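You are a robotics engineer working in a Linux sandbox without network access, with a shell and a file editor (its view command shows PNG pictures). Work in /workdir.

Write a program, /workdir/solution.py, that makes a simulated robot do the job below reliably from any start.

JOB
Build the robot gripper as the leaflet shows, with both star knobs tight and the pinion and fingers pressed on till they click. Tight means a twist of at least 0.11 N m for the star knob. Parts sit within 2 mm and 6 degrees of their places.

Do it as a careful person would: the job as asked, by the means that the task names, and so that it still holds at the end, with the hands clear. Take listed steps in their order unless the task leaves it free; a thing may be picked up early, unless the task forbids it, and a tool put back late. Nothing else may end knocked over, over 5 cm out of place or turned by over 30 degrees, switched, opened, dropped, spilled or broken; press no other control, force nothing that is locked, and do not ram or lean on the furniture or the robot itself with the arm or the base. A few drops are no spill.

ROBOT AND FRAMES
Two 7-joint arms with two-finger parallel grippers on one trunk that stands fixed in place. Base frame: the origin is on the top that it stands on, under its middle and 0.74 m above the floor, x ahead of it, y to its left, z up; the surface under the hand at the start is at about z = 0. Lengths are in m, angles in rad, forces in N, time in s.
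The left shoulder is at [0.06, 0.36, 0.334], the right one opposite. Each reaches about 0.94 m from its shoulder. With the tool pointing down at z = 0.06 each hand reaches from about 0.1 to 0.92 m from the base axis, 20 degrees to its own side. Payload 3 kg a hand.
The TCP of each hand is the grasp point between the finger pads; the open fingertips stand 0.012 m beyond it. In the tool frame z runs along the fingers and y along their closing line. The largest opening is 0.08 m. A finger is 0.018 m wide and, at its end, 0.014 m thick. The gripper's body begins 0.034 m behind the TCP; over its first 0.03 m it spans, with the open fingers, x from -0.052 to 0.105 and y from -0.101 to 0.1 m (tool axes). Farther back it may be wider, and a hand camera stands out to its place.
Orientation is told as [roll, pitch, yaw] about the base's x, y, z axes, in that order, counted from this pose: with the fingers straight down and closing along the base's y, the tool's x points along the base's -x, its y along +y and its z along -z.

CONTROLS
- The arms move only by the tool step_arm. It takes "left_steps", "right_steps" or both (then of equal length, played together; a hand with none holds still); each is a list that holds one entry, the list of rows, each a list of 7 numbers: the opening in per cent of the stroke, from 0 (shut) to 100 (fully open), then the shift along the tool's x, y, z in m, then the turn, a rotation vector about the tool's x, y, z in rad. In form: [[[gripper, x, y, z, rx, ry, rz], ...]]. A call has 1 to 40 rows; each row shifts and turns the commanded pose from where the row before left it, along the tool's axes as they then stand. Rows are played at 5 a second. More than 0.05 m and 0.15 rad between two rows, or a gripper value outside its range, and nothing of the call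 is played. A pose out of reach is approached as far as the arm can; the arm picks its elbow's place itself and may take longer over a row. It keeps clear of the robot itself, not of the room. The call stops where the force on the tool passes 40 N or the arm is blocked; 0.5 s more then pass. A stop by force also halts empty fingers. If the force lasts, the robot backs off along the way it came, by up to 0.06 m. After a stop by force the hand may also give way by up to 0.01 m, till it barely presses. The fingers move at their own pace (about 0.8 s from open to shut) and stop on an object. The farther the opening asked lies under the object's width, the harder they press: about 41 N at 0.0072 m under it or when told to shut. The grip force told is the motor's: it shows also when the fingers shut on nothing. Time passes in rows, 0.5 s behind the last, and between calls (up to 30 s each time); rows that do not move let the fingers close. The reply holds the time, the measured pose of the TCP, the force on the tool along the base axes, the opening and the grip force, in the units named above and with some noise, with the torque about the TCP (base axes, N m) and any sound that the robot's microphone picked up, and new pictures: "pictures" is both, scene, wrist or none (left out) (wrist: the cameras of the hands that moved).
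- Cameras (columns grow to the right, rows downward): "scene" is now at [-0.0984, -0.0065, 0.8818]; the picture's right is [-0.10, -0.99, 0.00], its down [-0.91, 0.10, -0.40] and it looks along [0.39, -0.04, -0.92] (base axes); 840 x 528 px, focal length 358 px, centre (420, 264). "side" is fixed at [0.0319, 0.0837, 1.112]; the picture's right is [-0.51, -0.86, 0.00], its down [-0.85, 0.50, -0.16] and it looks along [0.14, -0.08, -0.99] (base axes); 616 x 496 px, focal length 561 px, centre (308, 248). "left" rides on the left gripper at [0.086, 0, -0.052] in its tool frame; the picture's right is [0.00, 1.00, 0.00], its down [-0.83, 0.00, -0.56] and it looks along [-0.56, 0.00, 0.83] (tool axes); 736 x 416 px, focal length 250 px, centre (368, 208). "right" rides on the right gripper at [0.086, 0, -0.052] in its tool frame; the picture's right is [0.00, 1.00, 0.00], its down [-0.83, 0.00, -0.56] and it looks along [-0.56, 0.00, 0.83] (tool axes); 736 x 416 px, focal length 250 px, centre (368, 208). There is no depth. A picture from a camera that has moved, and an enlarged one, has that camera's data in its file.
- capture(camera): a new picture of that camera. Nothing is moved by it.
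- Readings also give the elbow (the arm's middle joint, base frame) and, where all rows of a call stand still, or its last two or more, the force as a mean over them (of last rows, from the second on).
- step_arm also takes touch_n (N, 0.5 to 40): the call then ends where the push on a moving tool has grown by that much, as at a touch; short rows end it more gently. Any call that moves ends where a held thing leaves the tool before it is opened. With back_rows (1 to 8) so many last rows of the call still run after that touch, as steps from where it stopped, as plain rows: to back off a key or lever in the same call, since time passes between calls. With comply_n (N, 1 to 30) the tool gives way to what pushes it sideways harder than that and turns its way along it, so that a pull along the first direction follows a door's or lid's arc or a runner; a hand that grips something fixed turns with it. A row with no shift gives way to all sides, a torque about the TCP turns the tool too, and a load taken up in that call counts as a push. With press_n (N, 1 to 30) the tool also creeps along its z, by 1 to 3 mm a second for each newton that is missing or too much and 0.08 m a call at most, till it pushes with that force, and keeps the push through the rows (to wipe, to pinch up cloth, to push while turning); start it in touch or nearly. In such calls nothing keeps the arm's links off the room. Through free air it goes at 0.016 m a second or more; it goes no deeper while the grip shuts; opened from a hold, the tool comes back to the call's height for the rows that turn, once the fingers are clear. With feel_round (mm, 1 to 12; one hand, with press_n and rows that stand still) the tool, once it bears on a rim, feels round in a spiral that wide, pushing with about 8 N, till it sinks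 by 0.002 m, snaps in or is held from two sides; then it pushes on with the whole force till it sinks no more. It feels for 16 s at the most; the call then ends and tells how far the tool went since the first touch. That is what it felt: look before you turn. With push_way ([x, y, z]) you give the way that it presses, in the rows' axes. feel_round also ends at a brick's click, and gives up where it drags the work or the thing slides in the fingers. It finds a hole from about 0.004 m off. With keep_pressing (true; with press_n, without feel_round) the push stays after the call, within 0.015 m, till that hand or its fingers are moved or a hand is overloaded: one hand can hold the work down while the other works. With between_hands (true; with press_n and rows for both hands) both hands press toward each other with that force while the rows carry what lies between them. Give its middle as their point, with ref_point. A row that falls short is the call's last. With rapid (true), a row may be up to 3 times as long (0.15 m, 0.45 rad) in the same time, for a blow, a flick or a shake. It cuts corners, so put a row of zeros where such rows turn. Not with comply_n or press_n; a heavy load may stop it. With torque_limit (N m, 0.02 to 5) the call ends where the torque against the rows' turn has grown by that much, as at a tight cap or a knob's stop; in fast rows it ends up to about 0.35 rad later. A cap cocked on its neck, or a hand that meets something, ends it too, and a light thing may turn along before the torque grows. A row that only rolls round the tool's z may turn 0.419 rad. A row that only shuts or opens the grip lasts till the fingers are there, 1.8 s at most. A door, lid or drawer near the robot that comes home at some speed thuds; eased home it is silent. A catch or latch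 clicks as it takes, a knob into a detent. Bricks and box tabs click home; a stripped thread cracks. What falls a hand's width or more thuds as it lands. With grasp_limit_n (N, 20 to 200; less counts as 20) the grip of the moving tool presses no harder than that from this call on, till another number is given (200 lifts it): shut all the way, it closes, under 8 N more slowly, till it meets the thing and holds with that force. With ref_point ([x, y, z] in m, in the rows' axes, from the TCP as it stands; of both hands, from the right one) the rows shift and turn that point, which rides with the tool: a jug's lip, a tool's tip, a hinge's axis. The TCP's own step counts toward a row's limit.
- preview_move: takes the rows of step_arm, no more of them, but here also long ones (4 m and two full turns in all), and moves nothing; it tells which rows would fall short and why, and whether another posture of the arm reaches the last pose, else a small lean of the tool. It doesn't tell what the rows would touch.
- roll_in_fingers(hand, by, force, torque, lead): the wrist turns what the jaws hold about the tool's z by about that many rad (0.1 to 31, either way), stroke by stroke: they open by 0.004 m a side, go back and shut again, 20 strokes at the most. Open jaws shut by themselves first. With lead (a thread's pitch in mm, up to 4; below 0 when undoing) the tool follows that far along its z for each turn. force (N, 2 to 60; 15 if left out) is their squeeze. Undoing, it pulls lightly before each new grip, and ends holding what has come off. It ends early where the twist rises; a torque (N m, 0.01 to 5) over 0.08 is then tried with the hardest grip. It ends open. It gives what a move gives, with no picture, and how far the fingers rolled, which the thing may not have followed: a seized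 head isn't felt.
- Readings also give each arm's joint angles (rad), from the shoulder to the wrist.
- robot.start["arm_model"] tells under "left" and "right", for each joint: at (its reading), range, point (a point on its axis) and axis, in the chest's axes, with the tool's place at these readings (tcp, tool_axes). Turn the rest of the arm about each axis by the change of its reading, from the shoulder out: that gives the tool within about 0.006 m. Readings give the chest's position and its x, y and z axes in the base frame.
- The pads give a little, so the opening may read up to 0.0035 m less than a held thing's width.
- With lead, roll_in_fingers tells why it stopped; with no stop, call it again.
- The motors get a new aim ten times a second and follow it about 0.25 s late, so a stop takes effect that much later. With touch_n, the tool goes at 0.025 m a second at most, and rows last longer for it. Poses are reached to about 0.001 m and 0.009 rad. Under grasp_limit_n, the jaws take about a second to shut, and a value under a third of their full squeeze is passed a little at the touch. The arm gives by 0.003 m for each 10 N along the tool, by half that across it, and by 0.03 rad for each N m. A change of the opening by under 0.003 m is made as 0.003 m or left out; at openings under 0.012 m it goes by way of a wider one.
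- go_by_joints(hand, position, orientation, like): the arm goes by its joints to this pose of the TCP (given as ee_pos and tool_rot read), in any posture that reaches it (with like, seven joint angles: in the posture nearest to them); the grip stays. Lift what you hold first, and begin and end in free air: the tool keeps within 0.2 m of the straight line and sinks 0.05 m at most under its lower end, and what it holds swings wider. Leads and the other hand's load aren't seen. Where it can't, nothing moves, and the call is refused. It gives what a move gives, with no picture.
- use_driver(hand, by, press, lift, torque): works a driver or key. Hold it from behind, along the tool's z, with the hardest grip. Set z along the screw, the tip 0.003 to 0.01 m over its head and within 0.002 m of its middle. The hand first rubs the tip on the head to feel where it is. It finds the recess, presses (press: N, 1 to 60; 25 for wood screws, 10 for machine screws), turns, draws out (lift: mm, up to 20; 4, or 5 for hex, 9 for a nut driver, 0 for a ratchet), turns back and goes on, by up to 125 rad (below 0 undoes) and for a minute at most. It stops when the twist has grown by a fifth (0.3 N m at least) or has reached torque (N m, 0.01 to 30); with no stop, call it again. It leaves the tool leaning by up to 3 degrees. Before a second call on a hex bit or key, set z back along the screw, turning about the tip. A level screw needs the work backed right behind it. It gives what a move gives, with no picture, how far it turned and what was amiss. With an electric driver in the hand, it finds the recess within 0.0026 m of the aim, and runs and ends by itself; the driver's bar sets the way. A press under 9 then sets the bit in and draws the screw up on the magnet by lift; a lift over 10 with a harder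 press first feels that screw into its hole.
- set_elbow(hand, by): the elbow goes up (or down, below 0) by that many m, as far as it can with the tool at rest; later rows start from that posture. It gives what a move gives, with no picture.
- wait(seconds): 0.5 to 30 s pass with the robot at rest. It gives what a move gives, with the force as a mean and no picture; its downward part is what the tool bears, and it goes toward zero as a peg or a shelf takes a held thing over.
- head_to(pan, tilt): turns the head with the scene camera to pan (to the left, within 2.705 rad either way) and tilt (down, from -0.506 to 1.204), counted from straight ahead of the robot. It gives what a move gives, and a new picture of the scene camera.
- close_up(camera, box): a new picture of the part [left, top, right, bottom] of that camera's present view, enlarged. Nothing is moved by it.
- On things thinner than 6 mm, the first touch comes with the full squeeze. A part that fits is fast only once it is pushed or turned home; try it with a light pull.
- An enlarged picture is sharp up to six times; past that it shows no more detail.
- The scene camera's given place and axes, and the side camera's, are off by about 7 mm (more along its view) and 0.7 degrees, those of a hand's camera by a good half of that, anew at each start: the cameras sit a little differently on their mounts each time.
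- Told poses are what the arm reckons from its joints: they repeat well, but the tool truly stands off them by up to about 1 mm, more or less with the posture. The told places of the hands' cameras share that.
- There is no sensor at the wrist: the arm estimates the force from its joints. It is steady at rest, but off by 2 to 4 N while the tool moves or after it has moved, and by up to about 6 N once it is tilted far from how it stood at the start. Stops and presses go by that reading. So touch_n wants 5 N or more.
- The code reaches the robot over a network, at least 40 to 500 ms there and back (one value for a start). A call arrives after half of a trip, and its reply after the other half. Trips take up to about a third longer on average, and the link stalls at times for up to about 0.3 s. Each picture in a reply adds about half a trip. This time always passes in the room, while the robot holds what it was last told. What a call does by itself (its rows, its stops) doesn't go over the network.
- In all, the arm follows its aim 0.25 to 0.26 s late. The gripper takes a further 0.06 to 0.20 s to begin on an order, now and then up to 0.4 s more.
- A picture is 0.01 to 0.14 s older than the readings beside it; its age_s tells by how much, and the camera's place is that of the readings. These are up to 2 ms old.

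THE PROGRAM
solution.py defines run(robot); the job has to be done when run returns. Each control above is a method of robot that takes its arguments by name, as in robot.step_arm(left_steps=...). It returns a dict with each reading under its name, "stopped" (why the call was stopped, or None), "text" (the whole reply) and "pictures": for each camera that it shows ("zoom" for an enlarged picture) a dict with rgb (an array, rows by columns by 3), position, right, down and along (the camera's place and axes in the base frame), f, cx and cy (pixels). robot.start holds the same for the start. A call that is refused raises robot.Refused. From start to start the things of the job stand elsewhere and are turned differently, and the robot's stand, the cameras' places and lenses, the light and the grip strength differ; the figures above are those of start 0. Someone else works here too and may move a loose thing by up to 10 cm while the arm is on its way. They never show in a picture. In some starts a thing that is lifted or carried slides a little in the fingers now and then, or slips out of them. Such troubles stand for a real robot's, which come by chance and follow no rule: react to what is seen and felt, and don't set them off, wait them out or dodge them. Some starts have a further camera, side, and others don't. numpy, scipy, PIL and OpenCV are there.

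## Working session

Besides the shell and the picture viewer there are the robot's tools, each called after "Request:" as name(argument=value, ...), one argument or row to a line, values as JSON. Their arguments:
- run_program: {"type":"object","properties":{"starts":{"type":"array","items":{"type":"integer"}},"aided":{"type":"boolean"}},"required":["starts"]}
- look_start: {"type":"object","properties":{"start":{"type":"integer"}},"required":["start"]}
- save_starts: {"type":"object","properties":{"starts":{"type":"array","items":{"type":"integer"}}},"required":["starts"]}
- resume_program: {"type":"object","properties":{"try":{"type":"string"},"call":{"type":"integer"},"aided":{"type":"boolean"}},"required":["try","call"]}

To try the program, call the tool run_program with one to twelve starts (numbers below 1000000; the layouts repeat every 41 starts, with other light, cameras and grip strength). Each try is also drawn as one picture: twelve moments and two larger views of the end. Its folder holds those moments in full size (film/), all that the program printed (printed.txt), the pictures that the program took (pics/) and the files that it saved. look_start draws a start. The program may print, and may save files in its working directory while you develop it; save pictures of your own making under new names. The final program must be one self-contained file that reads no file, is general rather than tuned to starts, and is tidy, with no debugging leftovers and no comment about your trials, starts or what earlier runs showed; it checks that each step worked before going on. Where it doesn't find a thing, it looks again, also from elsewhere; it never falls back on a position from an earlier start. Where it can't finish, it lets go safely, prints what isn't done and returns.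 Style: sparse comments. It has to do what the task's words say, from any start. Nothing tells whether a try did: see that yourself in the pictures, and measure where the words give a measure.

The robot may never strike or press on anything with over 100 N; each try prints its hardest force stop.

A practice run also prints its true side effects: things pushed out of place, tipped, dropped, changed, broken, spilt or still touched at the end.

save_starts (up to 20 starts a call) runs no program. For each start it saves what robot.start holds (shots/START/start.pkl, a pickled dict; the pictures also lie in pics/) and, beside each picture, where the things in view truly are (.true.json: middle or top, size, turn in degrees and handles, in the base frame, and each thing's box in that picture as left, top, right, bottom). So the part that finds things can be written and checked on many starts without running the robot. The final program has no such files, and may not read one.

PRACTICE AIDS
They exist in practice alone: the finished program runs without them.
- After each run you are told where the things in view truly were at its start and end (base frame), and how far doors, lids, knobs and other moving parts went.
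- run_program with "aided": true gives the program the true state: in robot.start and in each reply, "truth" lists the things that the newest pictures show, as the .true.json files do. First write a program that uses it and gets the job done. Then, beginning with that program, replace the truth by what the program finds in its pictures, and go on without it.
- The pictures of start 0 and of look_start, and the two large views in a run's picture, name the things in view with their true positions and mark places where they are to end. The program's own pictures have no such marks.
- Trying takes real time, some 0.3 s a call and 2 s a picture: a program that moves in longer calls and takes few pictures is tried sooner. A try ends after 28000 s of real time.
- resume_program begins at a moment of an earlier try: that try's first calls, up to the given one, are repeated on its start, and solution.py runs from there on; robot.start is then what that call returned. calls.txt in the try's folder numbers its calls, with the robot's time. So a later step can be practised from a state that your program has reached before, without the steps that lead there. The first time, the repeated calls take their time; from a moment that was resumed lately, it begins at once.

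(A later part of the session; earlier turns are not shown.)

View /workdir/v/a.png

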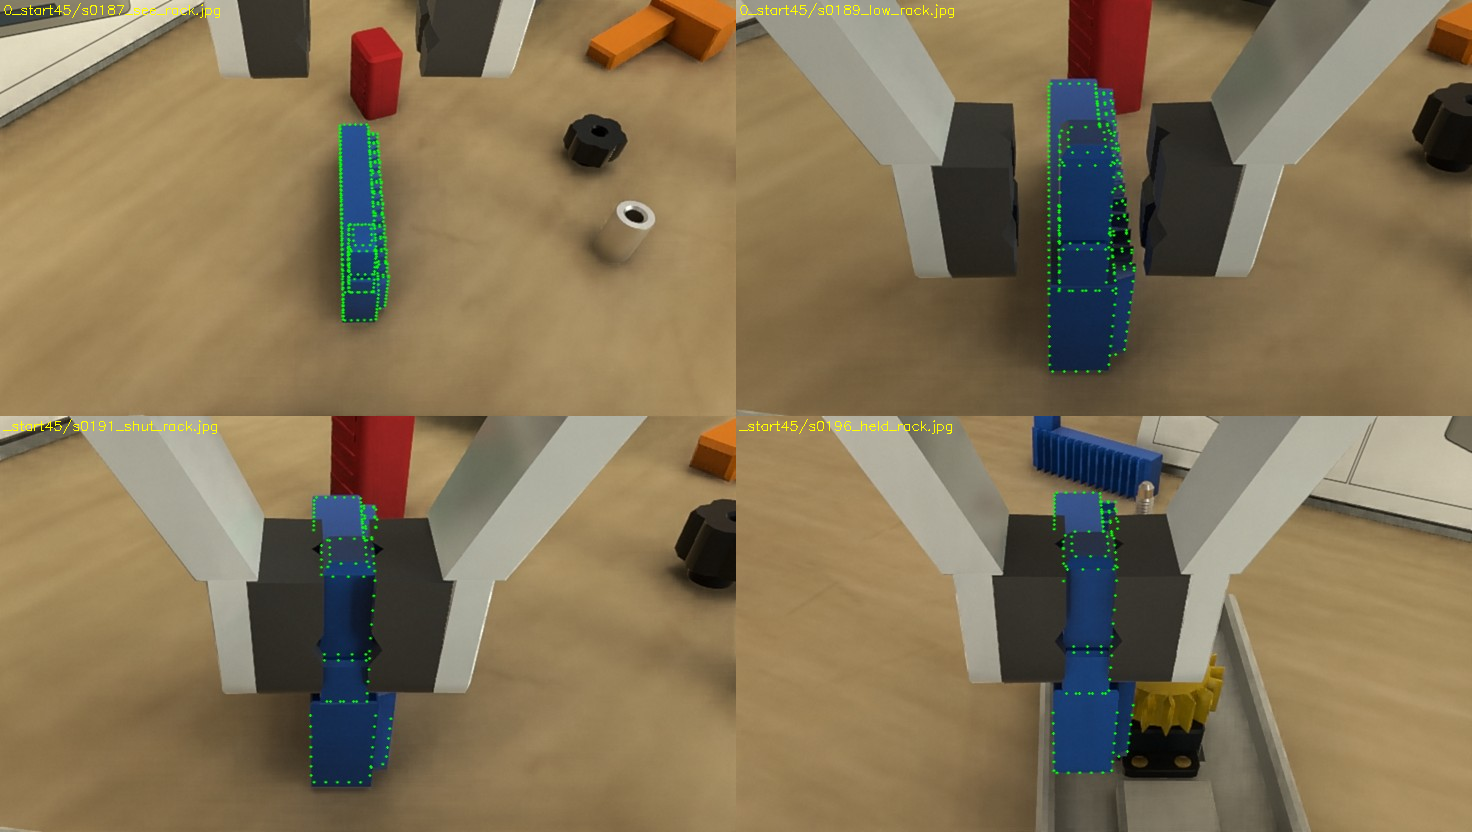

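```bash
cd /workdir && for s in 42 44 45 49 51 52 53 54; do echo "== $s"; grep "calibration view\|mount" runs/030_start$s/log.txt | cut -c1-120; for h in left right; do grep "identify body $h" runs/030_start$s/log.txt | sed 's/.* z //' | awk -v h=$h '{s+=$1; q+=$1*$1; n++} END{printf "%s z mean %.1f sd %.1f n %d\n", h, s/n, sqrt(q/n-s*s/n/n), n}'; done; done
```

```text
== 42
[26 t44]   calibration view 0.62 [ 0.3 -0.2 -2.1 -4.2 -8.3 -1.1]
[26 t44]   calibration view 0.64 [ -0.9   0.8  -1.6   1.  -10.7  -1.1]
[26 t44]   calibration view 0.69 [-3.6 -3.5 -1.5  6.3  7.8 -1.3]
[26 t44]   calibration view 0.66 [-2.2 -4.4 -1.6 -2.4  8.6 -1.3]
[26 t44]   mount [ 1.88  0.21 -1.44 -7.81  3.69 -0.62] residual 0.153
[52 t96]   calibration view 0.67 [ 0.1 -0.1  0.  -1.  -5.6  1.2]
[52 t96]   calibration view 0.65 [-8.9 -0.7 -0.1 -7.3 -1.1  0.6]
[52 t96]   calibration view 0.68 [-9.8  8.5  0.1  3.8  4.   0.9]
[52 t96]   calibration view 0.73 [-0.5  9.1  0.1 12.5 -0.9  1.1]
[52 t96]   mount [ -0.19  -4.24  -3.12   4.69 -10.44   1.47] residual 0.114
left z mean -0.7 sd 0.7 n 21
right z mean -0.7 sd 0.7 n 16
== 44
[26 t46]   calibration view 0.54 [ 0.  -0.2 -0.9 -5.5 -0.4  0.1]
[26 t46]   calibration view 0.64 [ 0.7  1.4 -0.9 -2.5  1.4 -0.3]
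[26 t46]   calibration view 0.64 [ 5.  -1.1 -1.   1.3  3.6 -0.3]
[26 t46]   calibration view 0.67 [ 4.6 -2.4 -0.8  1.1  1.9  0.1]
[26 t46]   mount [-1.49 -1.7  -1.98 -3.18 -3.67  5.9 ] residual 0.122
[39 t76]   calibration view 0.68 [-0.6  2.  -4.4  0.6  1.8  0.3]
[39 t76]   calibration view 0.69 [-2.2  3.7 -4.2  0.5  2.7  0.6]
[39 t76]   calibration view 0.68 [-8.2 -4.5 -4.4 -3.9 -0.1  0.8]
[39 t76]   calibration view 0.73 [-5.9 -5.9 -4.5 -2.8 -0.7  0.7]
[39 t76]   mount [ 2.61 -1.18 -6.1   1.01 -4.35  3.78] residual 0.151
left z mean -1.2 sd 0.6 n 18
right z mean -0.2 sd 0.3 n 22
== 45
[118 t161]   calibration view 0.59 [-0.4 -0.1 -5.   2.4  0.8 -0.1]
[118 t161]   calibration view 0.65 [-1.7  1.8 -4.7  3.2  3.1 -0.1]
[118 t161]   calibration view 0.65 [-9.  -2.2 -4.8 -4.8  3.5 -0.5]
[118 t161]   calibration view 0.62 [-7.9 -4.1 -4.9 -5.5  1.  -0.4]
[118 t161]   mount [-3.49  3.63 -3.03 -4.   -1.54 -1.05] residual 0.097
[143 t217]   calibration view 0.47 [  0.9   1.8   6.3 -12.2  17.5   7.9]
[143 t217]   calibration view 0.62 [ -0.3   2.5   8.9  -5.5 -21.5   2.9]
[143 t217]   calibration view 0.38 [ -3.6 -10.7   4.3 -61.8 -16.6   5.8]
[143 t217]   calibration view 0.53 [  0.2 -10.5   6.5 -49.8 -18.1   1.4]
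[143 t217]   mount [ 4.52 -2.1   7.53 -0.16  3.55  2.47] residual 0.288
left z mean -1.2 sd 1.0 n 23
right z mean 1.3 sd 0.7 n 16
== 49
[26 t43]   calibration view 0.53 [ 1.2  0.9 -2.5 24.   4.9  1.4]
[26 t43]   calibration view 0.48 [ 4.1 -2.6 -2.8  8.1 -2.7 -0. ]
[26 t43]   calibration view 0.6 [ -9.4 -11.7  -2.8  -7.   -1.7   0.3]
[26 t43]   calibration view 0.58 [-11.8  -8.2  -3.   -5.8   1.5   0.7]
[26 t43]   mount [-2.27 -4.45 -6.35 -0.21 -8.15 -5.06] residual 0.188
[51 t100]   calibration view 0.72 [ 0.1  0.1 -1.9  4.5 -3.   0.1]
[51 t100]   calibration view 0.76 [ 2.3  0.7 -1.8  5.8 -1.1  0.9]
[51 t100]   calibration view 0.73 [ 0.8  7.7 -1.7 -7.2  2.2  0.2]
[51 t100]   calibration view 0.74 [-1.   7.4 -1.8 -7.9 -0.  -0.2]
[51 t100]   mount [ 5.02  1.52 -1.13  1.63 -6.19 -0.85] residual 0.098
left z mean -1.2 sd 0.8 n 41
right z mean -0.5 sd 0.5 n 15
== 51
[25 t42]   calibration view 0.69 [-0.2  0.5  3.   4.6 -3.7  3.6]
[25 t42]   calibration view 0.71 [-2.   2.1  3.   5.4 -0.4  2.6]
[25 t42]   calibration view 0.74 [-7.6 -4.5  3.2  0.9  1.6  4.1]
[25 t42]   calibration view 0.76 [-5.6 -5.8  3.3  1.  -0.   3.1]
[25 t42]   mount [-1.27  1.04  4.66 -2.5  -4.51  1.72] residual 0.124
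[37 t66]   calibration view 0.6 [ 0.6  0.2  2.5  0.7  5.8 -1.3]
[37 t66]   calibration view 0.66 [ 0.7 -0.   2.8  3.9  3.3 -0.7]
[37 t66]   calibration view 0.65 [-0.6 -0.2  3.   4.2 -5.  -1.5]
[37 t66]   calibration view 0.7 [-0.8  0.3  2.8  3.1 -4.6 -0.4]
[37 t66]   mount [-0.88 -0.75  2.81  2.23  0.24  5.75] residual 0.133
left z mean -0.7 sd 0.9 n 15
right z mean -0.3 sd 0.5 n 25
== 52
[34 t63]   calibration view 0.7 [-0.1 -0.1 -0.4 -2.1  1.6 -0.2]
[34 t63]   calibration view 0.72 [ 0.7 -0.  -0.1 -4.6  1.8  0.3]
[34 t63]   calibration view 0.72 [ 1.1 -0.4 -0.2 -1.6  1.   0.1]
[34 t63]   calibration view 0.72 [ 0.5 -1.1 -0.3 -3.1  1.9  0.2]
[34 t63]   mount [ 0.31  0.9   0.18  2.11 -3.54  1.33] residual 0.17
[48 t98]   calibration view 0.63 [-0.9 -1.2  3.2  1.6 -1.6 -0.6]
[48 t98]   calibration view 0.61 [ 0.7  1.1  3.4  1.9  0.3 -0.8]
[48 t98]   calibration view 0.64 [-8.7 -0.6  3.5 -3.3 -1.1 -0.6]
[48 t98]   calibration view 0.63 [-6.3 -2.3  3.7 -2.1 -2.1 -0.5]
[48 t98]   mount [3.49 1.78 5.12 2.58 1.51 1.11] residual 0.085
left z mean -0.2 sd 0.2 n 2
right z mean -0.3 sd 0.7 n 33
== 53
[25 t41]   calibration view 0.68 [-3.   1.9 -6.7 -9.9 -7.1  4.5]
[25 t41]   calibration view 0.76 [ -4.6   0.2  -6.5  -4.6 -13.6   4.2]
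[25 t41]   calibration view 0.79 [ 1.8 -5.8 -6.2 11.4  6.8  4.5]
[25 t41]   calibration view 0.76 [ 3.4 -4.1 -6.5  6.  11.7  4.6]
[25 t41]   mount [  1.31  -2.82  -8.65 -13.84  -1.45  -1.51] residual 0.088
[37 t63]   calibration view 0.75 [-2.4 -0.3 -4.4 -2.1 -4.5  0.1]
[37 t63]   calibration view 0.68 [-2.8 -0.9 -4.5 -3.5 -2.4  3.5]
[37 t63]   calibration view 0.77 [-4.1  0.4 -4.2  1.1  3.5  3.4]
[37 t63]   calibration view 0.74 [-3.8  0.8 -4.3  4.9  1.6  3.2]
[37 t63]   mount [ 0.05  2.3  -3.34 -4.56 -0.18 -3.02] residual 0.102
left z mean -0.4 sd 0.5 n 34
right z mean -0.8 sd 0.5 n 6
== 54
[35 t70]   calibration view 0.68 [ 0.  -0.1 -1.5 -2.7 -0.5 -0.1]
[35 t70]   calibration view 0.53 [-0.8 -1.7 -1.6  0.8  3.8  0.6]
[35 t70]   calibration view 0.72 [-0.3  0.2 -1.6 -0.2  0.2  0.3]
[35 t70]   calibration view 0.73 [-0.4 -1.7 -1.5 -1.5 -0.5  0.7]
[35 t70]   mount [ 1.52  1.17 -1.   -1.53 -4.08 -4.92] residual 0.296
[51 t116]   calibration view 0.71 [ -0.1  -0.2   5.3 -10.8   4.3   0.3]
[51 t116]   calibration view 0.69 [-4.3  9.4  5.3  7.2  7.2 -0.3]
[51 t116]   calibration view 0.7 [-5.5  6.5  5.1  1.8 10.7 -0.1]
[51 t116]   calibration view 0.68 [-3.   0.7  5.3 -8.5  7.8 -0.2]
[51 t116]   mount [ 3.1  -4.49  3.15  2.08 14.79 -2.75] residual 0.098
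left z mean -0.7 sd 0.5 n 5
right z mean -0.5 sd 0.6 n 33
```

```bash
cd /workdir && ls && wc -l src/* && cat build.py
```

```text
build.py
dev
mont2.py
montage.py
old
pics
runs
shots
solution.py
src
start0
truth.py
v
    85 src/00_head.py
   119 src/10_shape.py
   123 src/15_parts.py
   173 src/20_fit.py
   211 src/25_find.py
    68 src/30_kin.py
    40 src/35_balls.py
   179 src/40_space.py
   176 src/50_arm.py
   114 src/60_rig.py
   210 src/65_scout.py
   237 src/70_handling.py
   142 src/75_plan.py
   233 src/80_build.py
    88 src/90_run.py
  2198 total
"""build.py [final] [extra files]: concatenates src into solution.py"""
import glob, sys
final = 'final' in sys.argv
text = ''.join(open(f).read() for f in sorted(glob.glob('/workdir/src/[0-9]*.py')))
if final:
    text = ''.join(l for l in text.splitlines(True) if '#DEV' not in l)
else:
    text += open('/workdir/dev/hooks.py').read()
    for f in sys.argv[1:]:
        text += '\n\n' + open(f).read()
compile(text, 'solution.py', 'exec')
open('/workdir/solution.py', 'w').write(text)
print(len(text.splitlines()), 'lines')
```

```bash
cd /workdir && cat src/00_head.py src/10_shape.py src/15_parts.py
```

```text
"""Builds the robot gripper kit. Part frames and models are in mm, everything else in m."""
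import itertools
import math
from collections import namedtuple
from functools import partial

import cv2
import numpy as np
from scipy.sparse.csgraph import dijkstra
from scipy.spatial import ConvexHull
from scipy.spatial.distance import cdist
from scipy.spatial.transform import Rotation

MM = 0.001
PI = math.pi
X, Y, Z = np.eye(3)
UP = Z
DOWN = np.diag([-1.0, 1.0, -1.0])
HANDS = ("left", "right")


# ---------------------------------------------------------------- poses

def pose(p=(0, 0, 0), R=None):
    T = np.eye(4)
    T[:3, 3] = p
    if R is not None:
        T[:3, :3] = R
    return T


def turn(v):
    return cv2.Rodrigues(np.array(v, float))[0]


def rotvec(R):
    return Rotation.from_matrix(R).as_rotvec()


def rz(a):
    return turn((0, 0, a))


def at(x=0.0, y=0.0, z=0.0, yaw=0.0):
    return pose(np.array([x, y, z]) * MM, rz(yaw))


def inv(T):
    return pose(-T[:3, :3].T @ T[:3, 3], T[:3, :3].T)


def put(T, P):
    return np.asarray(P) @ T[:3, :3].T + T[:3, 3]


def nudge(T, d):
    """Shifts and turns T along its own axes."""
    return T @ pose(d[:3], turn(d[3:]))


def offset(A, B):
    """The nudge that takes A to B."""
    D = inv(A) @ B
    return np.r_[D[:3, 3], rotvec(D[:3, :3])]


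def lifted(T, h):
    return pose(UP * h) @ T


def heading(T):
    return math.atan2(T[1, 0], T[0, 0])


def wrap(a, period=2 * PI):
    return (a + period / 2) % period - period / 2


def unit(v):
    return v / np.maximum(np.linalg.norm(v, axis=-1, keepdims=True), 1e-12)


def dist(a, b=0.0):
    return float(np.linalg.norm(np.asarray(a) - b))


# ---------------------------------------------------------------- part models

def rect(x0, x1, y0, y1, z, r=0.0, n=4):
    if not r:
        return np.array([[x1, y1, z], [x0, y1, z], [x0, y0, z], [x1, y0, z]], float)
    hubs = rect(x0 + r, x1 - r, y0 + r, y1 - r, z)
    arcs = [(k + np.linspace(0, 1, n + 1)) * PI / 2 for k in range(4)]
    return np.vstack([c + r * np.c_[np.cos(a), np.sin(a), 0 * a] for c, a in zip(hubs, arcs)])


def block(x0, x1, y0, y1, z0, z1, bevel=0.0, r=0.0):
    """Rings of a box whose top edge is bevelled inward (outward below 0, as at a hole's mouth)."""
    rings = [rect(x0, x1, y0, y1, z0, r), rect(x0, x1, y0, y1, z1 - abs(bevel), r)]
    if bevel:
        rings.append(rect(x0 + bevel, x1 - bevel, y0 + bevel, y1 - bevel, z1, r and max(r - bevel, 0.3)))
    return rings


def lathe(x, y, profile, n=32):
    a = np.arange(n) * 2 * PI / n
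    return [np.c_[x + r * np.cos(a), y + r * np.sin(a), z + 0 * a] for r, z in profile]


def planes(points):
    return np.unique(np.round(ConvexHull(points).equations, 7), axis=0)


def span(hull, P, D):
    """Where the rays P + t D enter and leave a convex hull."""
    gap = P @ hull[:, :3].T + hull[:, 3]
    rate = D @ hull[:, :3].T
    rate[np.abs(rate) < 1e-9] = 1e-9
    t = -gap / rate
    return np.where(rate < 0, t, -np.inf).max(1), np.where(rate > 0, t, np.inf).min(1)


class Shape:
    """A part as lofted solids and holes, with sample points along its edges."""

    def __init__(self, spacing=1.0):
        self.spacing, self.lumps, self.solids, self.holes, self.rows = spacing * MM, [], [], [], []

    def add(self, rings, hole=False, solid=True, mute=(), ribs=True, frame=None):
        V = np.array(rings) * MM
        W = np.roll(V, -1, 1)
        side = unit(np.cross(W[:-1] - V[:-1] + W[1:] - V[1:], V[1:] - V[:-1] + W[1:] - W[:-1]))
        cap = np.broadcast_to(UP, V[:1].shape)
        faces = np.concatenate([-cap, -side if hole else side, cap])
        edges = [(V[k], W[k], faces[k], faces[k + 1]) for k in range(len(V)) if k not in mute]
        if ribs:
            edges += [(V[k - 1], V[k], np.roll(faces[k], 1, 0), faces[k]) for k in range(1, len(V))]
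        F = np.eye(4) if frame is None else frame
        corners = put(F, V.reshape(-1, 3))
        if hole:
            self.holes.append(planes(corners))
        else:
            self.lumps.append(corners)
            self.solids += [(corners, planes(corners))] * solid
        for group in edges:
            for a, b, n1, n2 in zip(*group):
                n = max(1, round(dist(a, b) / self.spacing))
                for t in (np.arange(n) + 0.5) / n:
                    self.rows.append(np.r_[put(F, a + t * (b - a)), F[:3, :3] @ unit(b - a), F[:3, :3] @ n1,
                                           F[:3, :3] @ n2, dist(a, b) / n / MM, len(self.holes) * hole])
        return self

    def done(self):
        A = self.rows = np.array(self.rows)
        self.P, self.tangent, self.n1, self.n2 = A[:, 0:3], A[:, 3:6], A[:, 6:9], A[:, 9:12]
        self.length, self.hole = A[:, 12], A[:, 13]
        self.crease = (self.n1 * self.n2).sum(1) < 0.85
        self.corners = np.vstack(self.lumps)
        self.low, self.high = self.corners.min(0), self.corners.max(0)
        self.middle = (self.low + self.high) / 2
        self.radius = dist(self.high, self.low) / 2
        return self

    def hides(self, P, eye):
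        D = unit(eye - P)
        hidden = np.zeros(len(P), bool)
        for corners, hull in self.solids:
            hub = corners.mean(0)
            near = np.linalg.norm(np.cross(hub - P, D), axis=1) < np.linalg.norm(corners - hub, axis=1).max()
            near &= ~hidden
            enter, leave = span(hull + [0, 0, 0, 0.03 * MM], P[near], D[near])
            hidden[near] = leave > np.maximum(enter, 0.05 * MM)
        return hidden

    def outline(self, T, eye, others=()):
        """Indices of the samples that can be seen from eye."""
        e = put(inv(T), eye)
        f1, f2 = ((e - self.P) * self.n1).sum(1) > 0, ((e - self.P) * self.n2).sum(1) > 0
        idx = np.flatnonzero((f1 ^ f2) | (self.crease & f1 & f2))
        P = self.P[idx]
        for k, hull in enumerate(self.holes):
            inside = self.hole[idx] == k + 1
            D = unit(e - P[inside])
            P[inside] += D * np.clip(span(hull - [0, 0, 0, 0.01 * MM], P[inside], D)[1], 0, 0.05)[:, None]
        seen = ~self.hides(P, e)
        for shape, S in others:
            seen[seen] = ~shape.hides(put(inv(S) @ T, P[seen]), put(inv(S), eye))
        return idx[seen]


def merged(members):
    """One shape from several (shape, frame)."""
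    whole = Shape()
    for shape, T in members:
        rows = shape.rows.copy()
        rows[:, :12] = (rows[:, :12].reshape(-1, 3) @ T[:3, :3].T).reshape(-1, 12)
        rows[:, :3] += T[:3, 3]
        rows[:, 13] += (shape.hole > 0) * len(whole.holes)
        whole.rows += list(rows)
        whole.lumps += [put(T, corners) for corners in shape.lumps]
        whole.solids += [(put(T, corners), hull @ inv(T)) for corners, hull in shape.solids]
        whole.holes += [hull @ inv(T) for hull in shape.holes]
    return whole.done()


def body_shape():
    s = Shape(1.5).add(block(-74, 74, -28, 28, 1.3, 30, r=7))
    s.add(block(-30.3, 10.3, -10.3, 10.3, 3.6, 30, -1.2), hole=True)
    s.add(block(-48.4, -38.9, -10.3, 10.3, 30, 35, 1.2)).add(block(21.9, 48.4, -10.3, 10.3, 30, 35, 1.2))
    for F in (at(), at(yaw=PI)):
        s.add(block(-52, 52, 24.27, 28, 30, 37, 1.2), frame=F).add(block(48.3, 52, -24.3, 24.3, 30, 37, 1.2), frame=F)
        s.add(lathe(64, 0, [(2.5, 30), (2.5, 58.5), (1.5, 60)], 16), frame=F, mute=(1, 2))
    return s.done()


def servo_shape():
    s = Shape().add(block(-20, 20, -10, 10, 0.6, 33.1, 0.6, 1.5)).add(block(-27, 27, -9, 9, 26, 28, r=2.2))
    s.add(lathe(10, 0, [(6.1, 33), (6.1, 33.9)]), mute=(0,))
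    s.add(lathe(10, 0, [(3, 34), (3, 40), (2.12, 40.9)], 24), mute=(0,))
    s.add(block(-20.1, 20.1, -10.1, 10.1, 11.6, 24.7, r=1.5), solid=False, ribs=False)
    for x, y in itertools.product((-24.05, 24.05), (-5, 5)):
        s.add(lathe(x, y, [(1.92, 28), (1.92, 28.05)], 16), solid=False, mute=(0,), ribs=False)
    return s.done()


def pinion_shape():
    def tooth(root, waist, tip, z):
        half = np.array([[13.3, tip, z], [11.65, waist, z], [10.1, root, z]])
        return np.vstack([half, half[::-1] * [1, -1, 1]])

    s = Shape().add(lathe(0, 0, [(10.1, 0), (10.1, 8)]), mute=(0,), ribs=False)
    s.add(lathe(0, 0, [(3.06, 0), (3.06, 8)]), hole=True, mute=(0,), ribs=False)
    for k in range(16):
        s.add([tooth(1.19, 1.14, 0.35, 0), tooth(1.19, 1.14, 0.35, 6.4), tooth(0.39, 0.39, 0.15, 8)],
              frame=at(yaw=k * PI / 8), mute=(1,))
    return s.done()


def rack_shape():
    def tooth(root, tip, z):
        return np.array([[tip, 8.25, z], [-tip, 8.25, z], [-root, 5.1, z], [root, 5.1, z]])

    s = Shape().add(block(-36, 36, -5.1, 5.1, 0.5, 17)).add(block(24, 36, -3.5, 3.5, 17, 23.9))
    s.add(block(25.5, 34.5, -3.5, 3.5, 23.9, 35.9, 1.1))
    for k in range(14):
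        s.add([tooth(1.9, 0.44, 0.5), tooth(1.9, 0.44, 15.6), tooth(0.66, 0.1, 17.2)],
              frame=at((k - 6.5) * 1.5 * PI), mute=(1,))
    return s.done()


def spacer_shape():
    s = Shape().add(lathe(0, 0, [(6, 0.45), (6, 17.7), (5.7, 18)], 48), mute=(1,))
    return s.add(lathe(0, 0, [(2.85, 0), (2.85, 17.16), (3.69, 18)]), hole=True, mute=(0,), ribs=False).done()


def cover_shape():
    s = Shape(1.5).add(block(-74, 74, -28, 28, 0.05, 5, r=7))
    for F in (at(), at(yaw=PI)):
        s.add(lathe(64, 0, [(2.84, 0), (2.84, 4.2), (3.65, 5)], 24), hole=True, ribs=False, mute=(0,), frame=F)
        s.add(block(10.5, 49.6, -23, -15.1, 0, 5, -0.84), hole=True, mute=(0,), frame=F)
    return s.done()


def knob_shape():
    def star(valley, flank, spread, peak, z):
        a = (np.arange(6)[:, None] * PI / 3 + [-PI / 6, -spread, 0, spread]).ravel()
        r = np.tile([valley, flank, peak, flank], 6)
        return np.c_[r * np.cos(a), r * np.sin(a), z + 0 * a]

    s = Shape().add([star(8.48, 9.23, 0.315, 10.49, 4.2), star(8.48, 9.23, 0.315, 10.49, 12.4),
                     star(8.3, 9.43, 0.258, 9.83, 13)], solid=False, mute=(1,))
    s.add(lathe(0, 0, [(8.2, 4.2), (8.2, 12.95)], 12), mute=(0, 1), ribs=False)
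    s.add(lathe(0, 0, [(6, 0), (6, 4.2)], 12), mute=(0, 1), ribs=False)
    return s.add(lathe(0, 0, [(2.8, 0), (2.8, 12.43), (3.37, 13)]), hole=True, mute=(0,), ribs=False).done()


def finger_shape():
    s = Shape().add(block(-8.5, 8.5, -8, 26.5, 0, 16, 0.8)).add(block(-4, 4, -7, 7, 16, 56, 1.4))
    socket = pose((0, 19 * MM, 0), turn((0, PI, 0)))
    return s.add(block(-4.62, 4.62, -3.63, 3.63, -12, 0, -1.04), hole=True, frame=socket).done()


def tip_shape():
    s = Shape().add(block(-7.33, 7.33, -10.3, 10.3, 0, 28, 1.45, 2.6))
    return s.add(block(-4.2, 4.2, -7.2, 7.2, -24, 0, -1.0), hole=True, frame=pose(R=turn((0, PI, 0)))).done()


SHAPES = {"body": body_shape(), "servo": servo_shape(), "pinion": pinion_shape(), "rack": rack_shape(),
          "spacer": spacer_shape(), "cover": cover_shape(), "knob": knob_shape(), "finger": finger_shape(),
          "tip": tip_shape()}

JAW = (Shape(3).add([rect(-9.3, 9.3, 0.2, 16, -4.5), rect(-9.3, 9.3, 0.2, 14.5, 12.3)])
       .add([rect(-10, 10, 10, 29, -40), rect(-10, 10, 14, 28, -20), rect(-9.3, 9.3, 8, 16, -4.5)]).done())
BULK = {"body": [(-74, 74, -28, 28, 0, 37), (61.5, 66.5, -2.5, 2.5, 37, 60), (-66.5, -61.5, -2.5, 2.5, 37, 60)],
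        "servo": [(-27, 27, -10, 10, 0, 34), (7, 13, -3, 3, 34, 41)],
        "pinion": [(-12.5, 12.5, -12.5, 12.5, 0, 8)],
        "rack": [(-36, 36, -5.1, 8.3, 0, 17), (24, 36, -3.5, 3.5, 17, 36)],
        "spacer": [(-6, 6, -6, 6, 0, 18)],
        "cover": [(-74, 74, -28, 28, 0, 5)],
        "knob": [(-10, 10, -10, 10, 0, 13)],
        "finger": [(-8.5, 8.5, -8, 26.5, 0, 16), (-4, 4, -7, 7, 16, 56)],
        "tip": [(-7.4, 7.4, -10.3, 10.3, 0, 28)]}
SPINS = {"pinion": 16, "spacer": 16, "knob": 6, "tip": 2, "cover": 2}
SIDES = {"servo": (Y, -Y, X, -X, -Z), "pinion": (X + Y / 5, -Z), "rack": (Y, -Y, -Z), "spacer": (X,), "knob": (Y, -Z),
         "finger": (X, -X, Y, -Y), "tip": (X, Y, -Z)}


def grounded(shape, T, height=0.0):
    """T, raised or lowered till the shape's lowest corner is at that height."""
    return lifted(T, height - put(T, shape.corners)[:, 2].min())


def rests(kind):
    """The poses in which a part can lie on the table, upright first."""
    shape, bulk = SHAPES[kind], np.array(BULK[kind]).reshape(-1, 3, 2) * MM
    centre = np.average(bulk.mean(2), 0, np.diff(bulk).prod((1, 2)))
    hull = planes(shape.corners)
    feet = centre - (hull[:, :3] @ centre + hull[:, 3])[:, None] * hull[:, :3]
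    stable = hull[(feet @ hull[:, :3].T + hull[:, 3]).max(1) < 1e-6]
    found = [at(z=12), at()] if kind == "cover" else [at()]
    for side in SIDES.get(kind, ()):
        *down, height = stable[(stable[:, :3] @ side).argmin()]
        found.append(pose(-height * UP, Rotation.align_vectors([-UP], [down])[0].as_matrix()))
    return found


RESTS = {kind: rests(kind) for kind in SHAPES}
```

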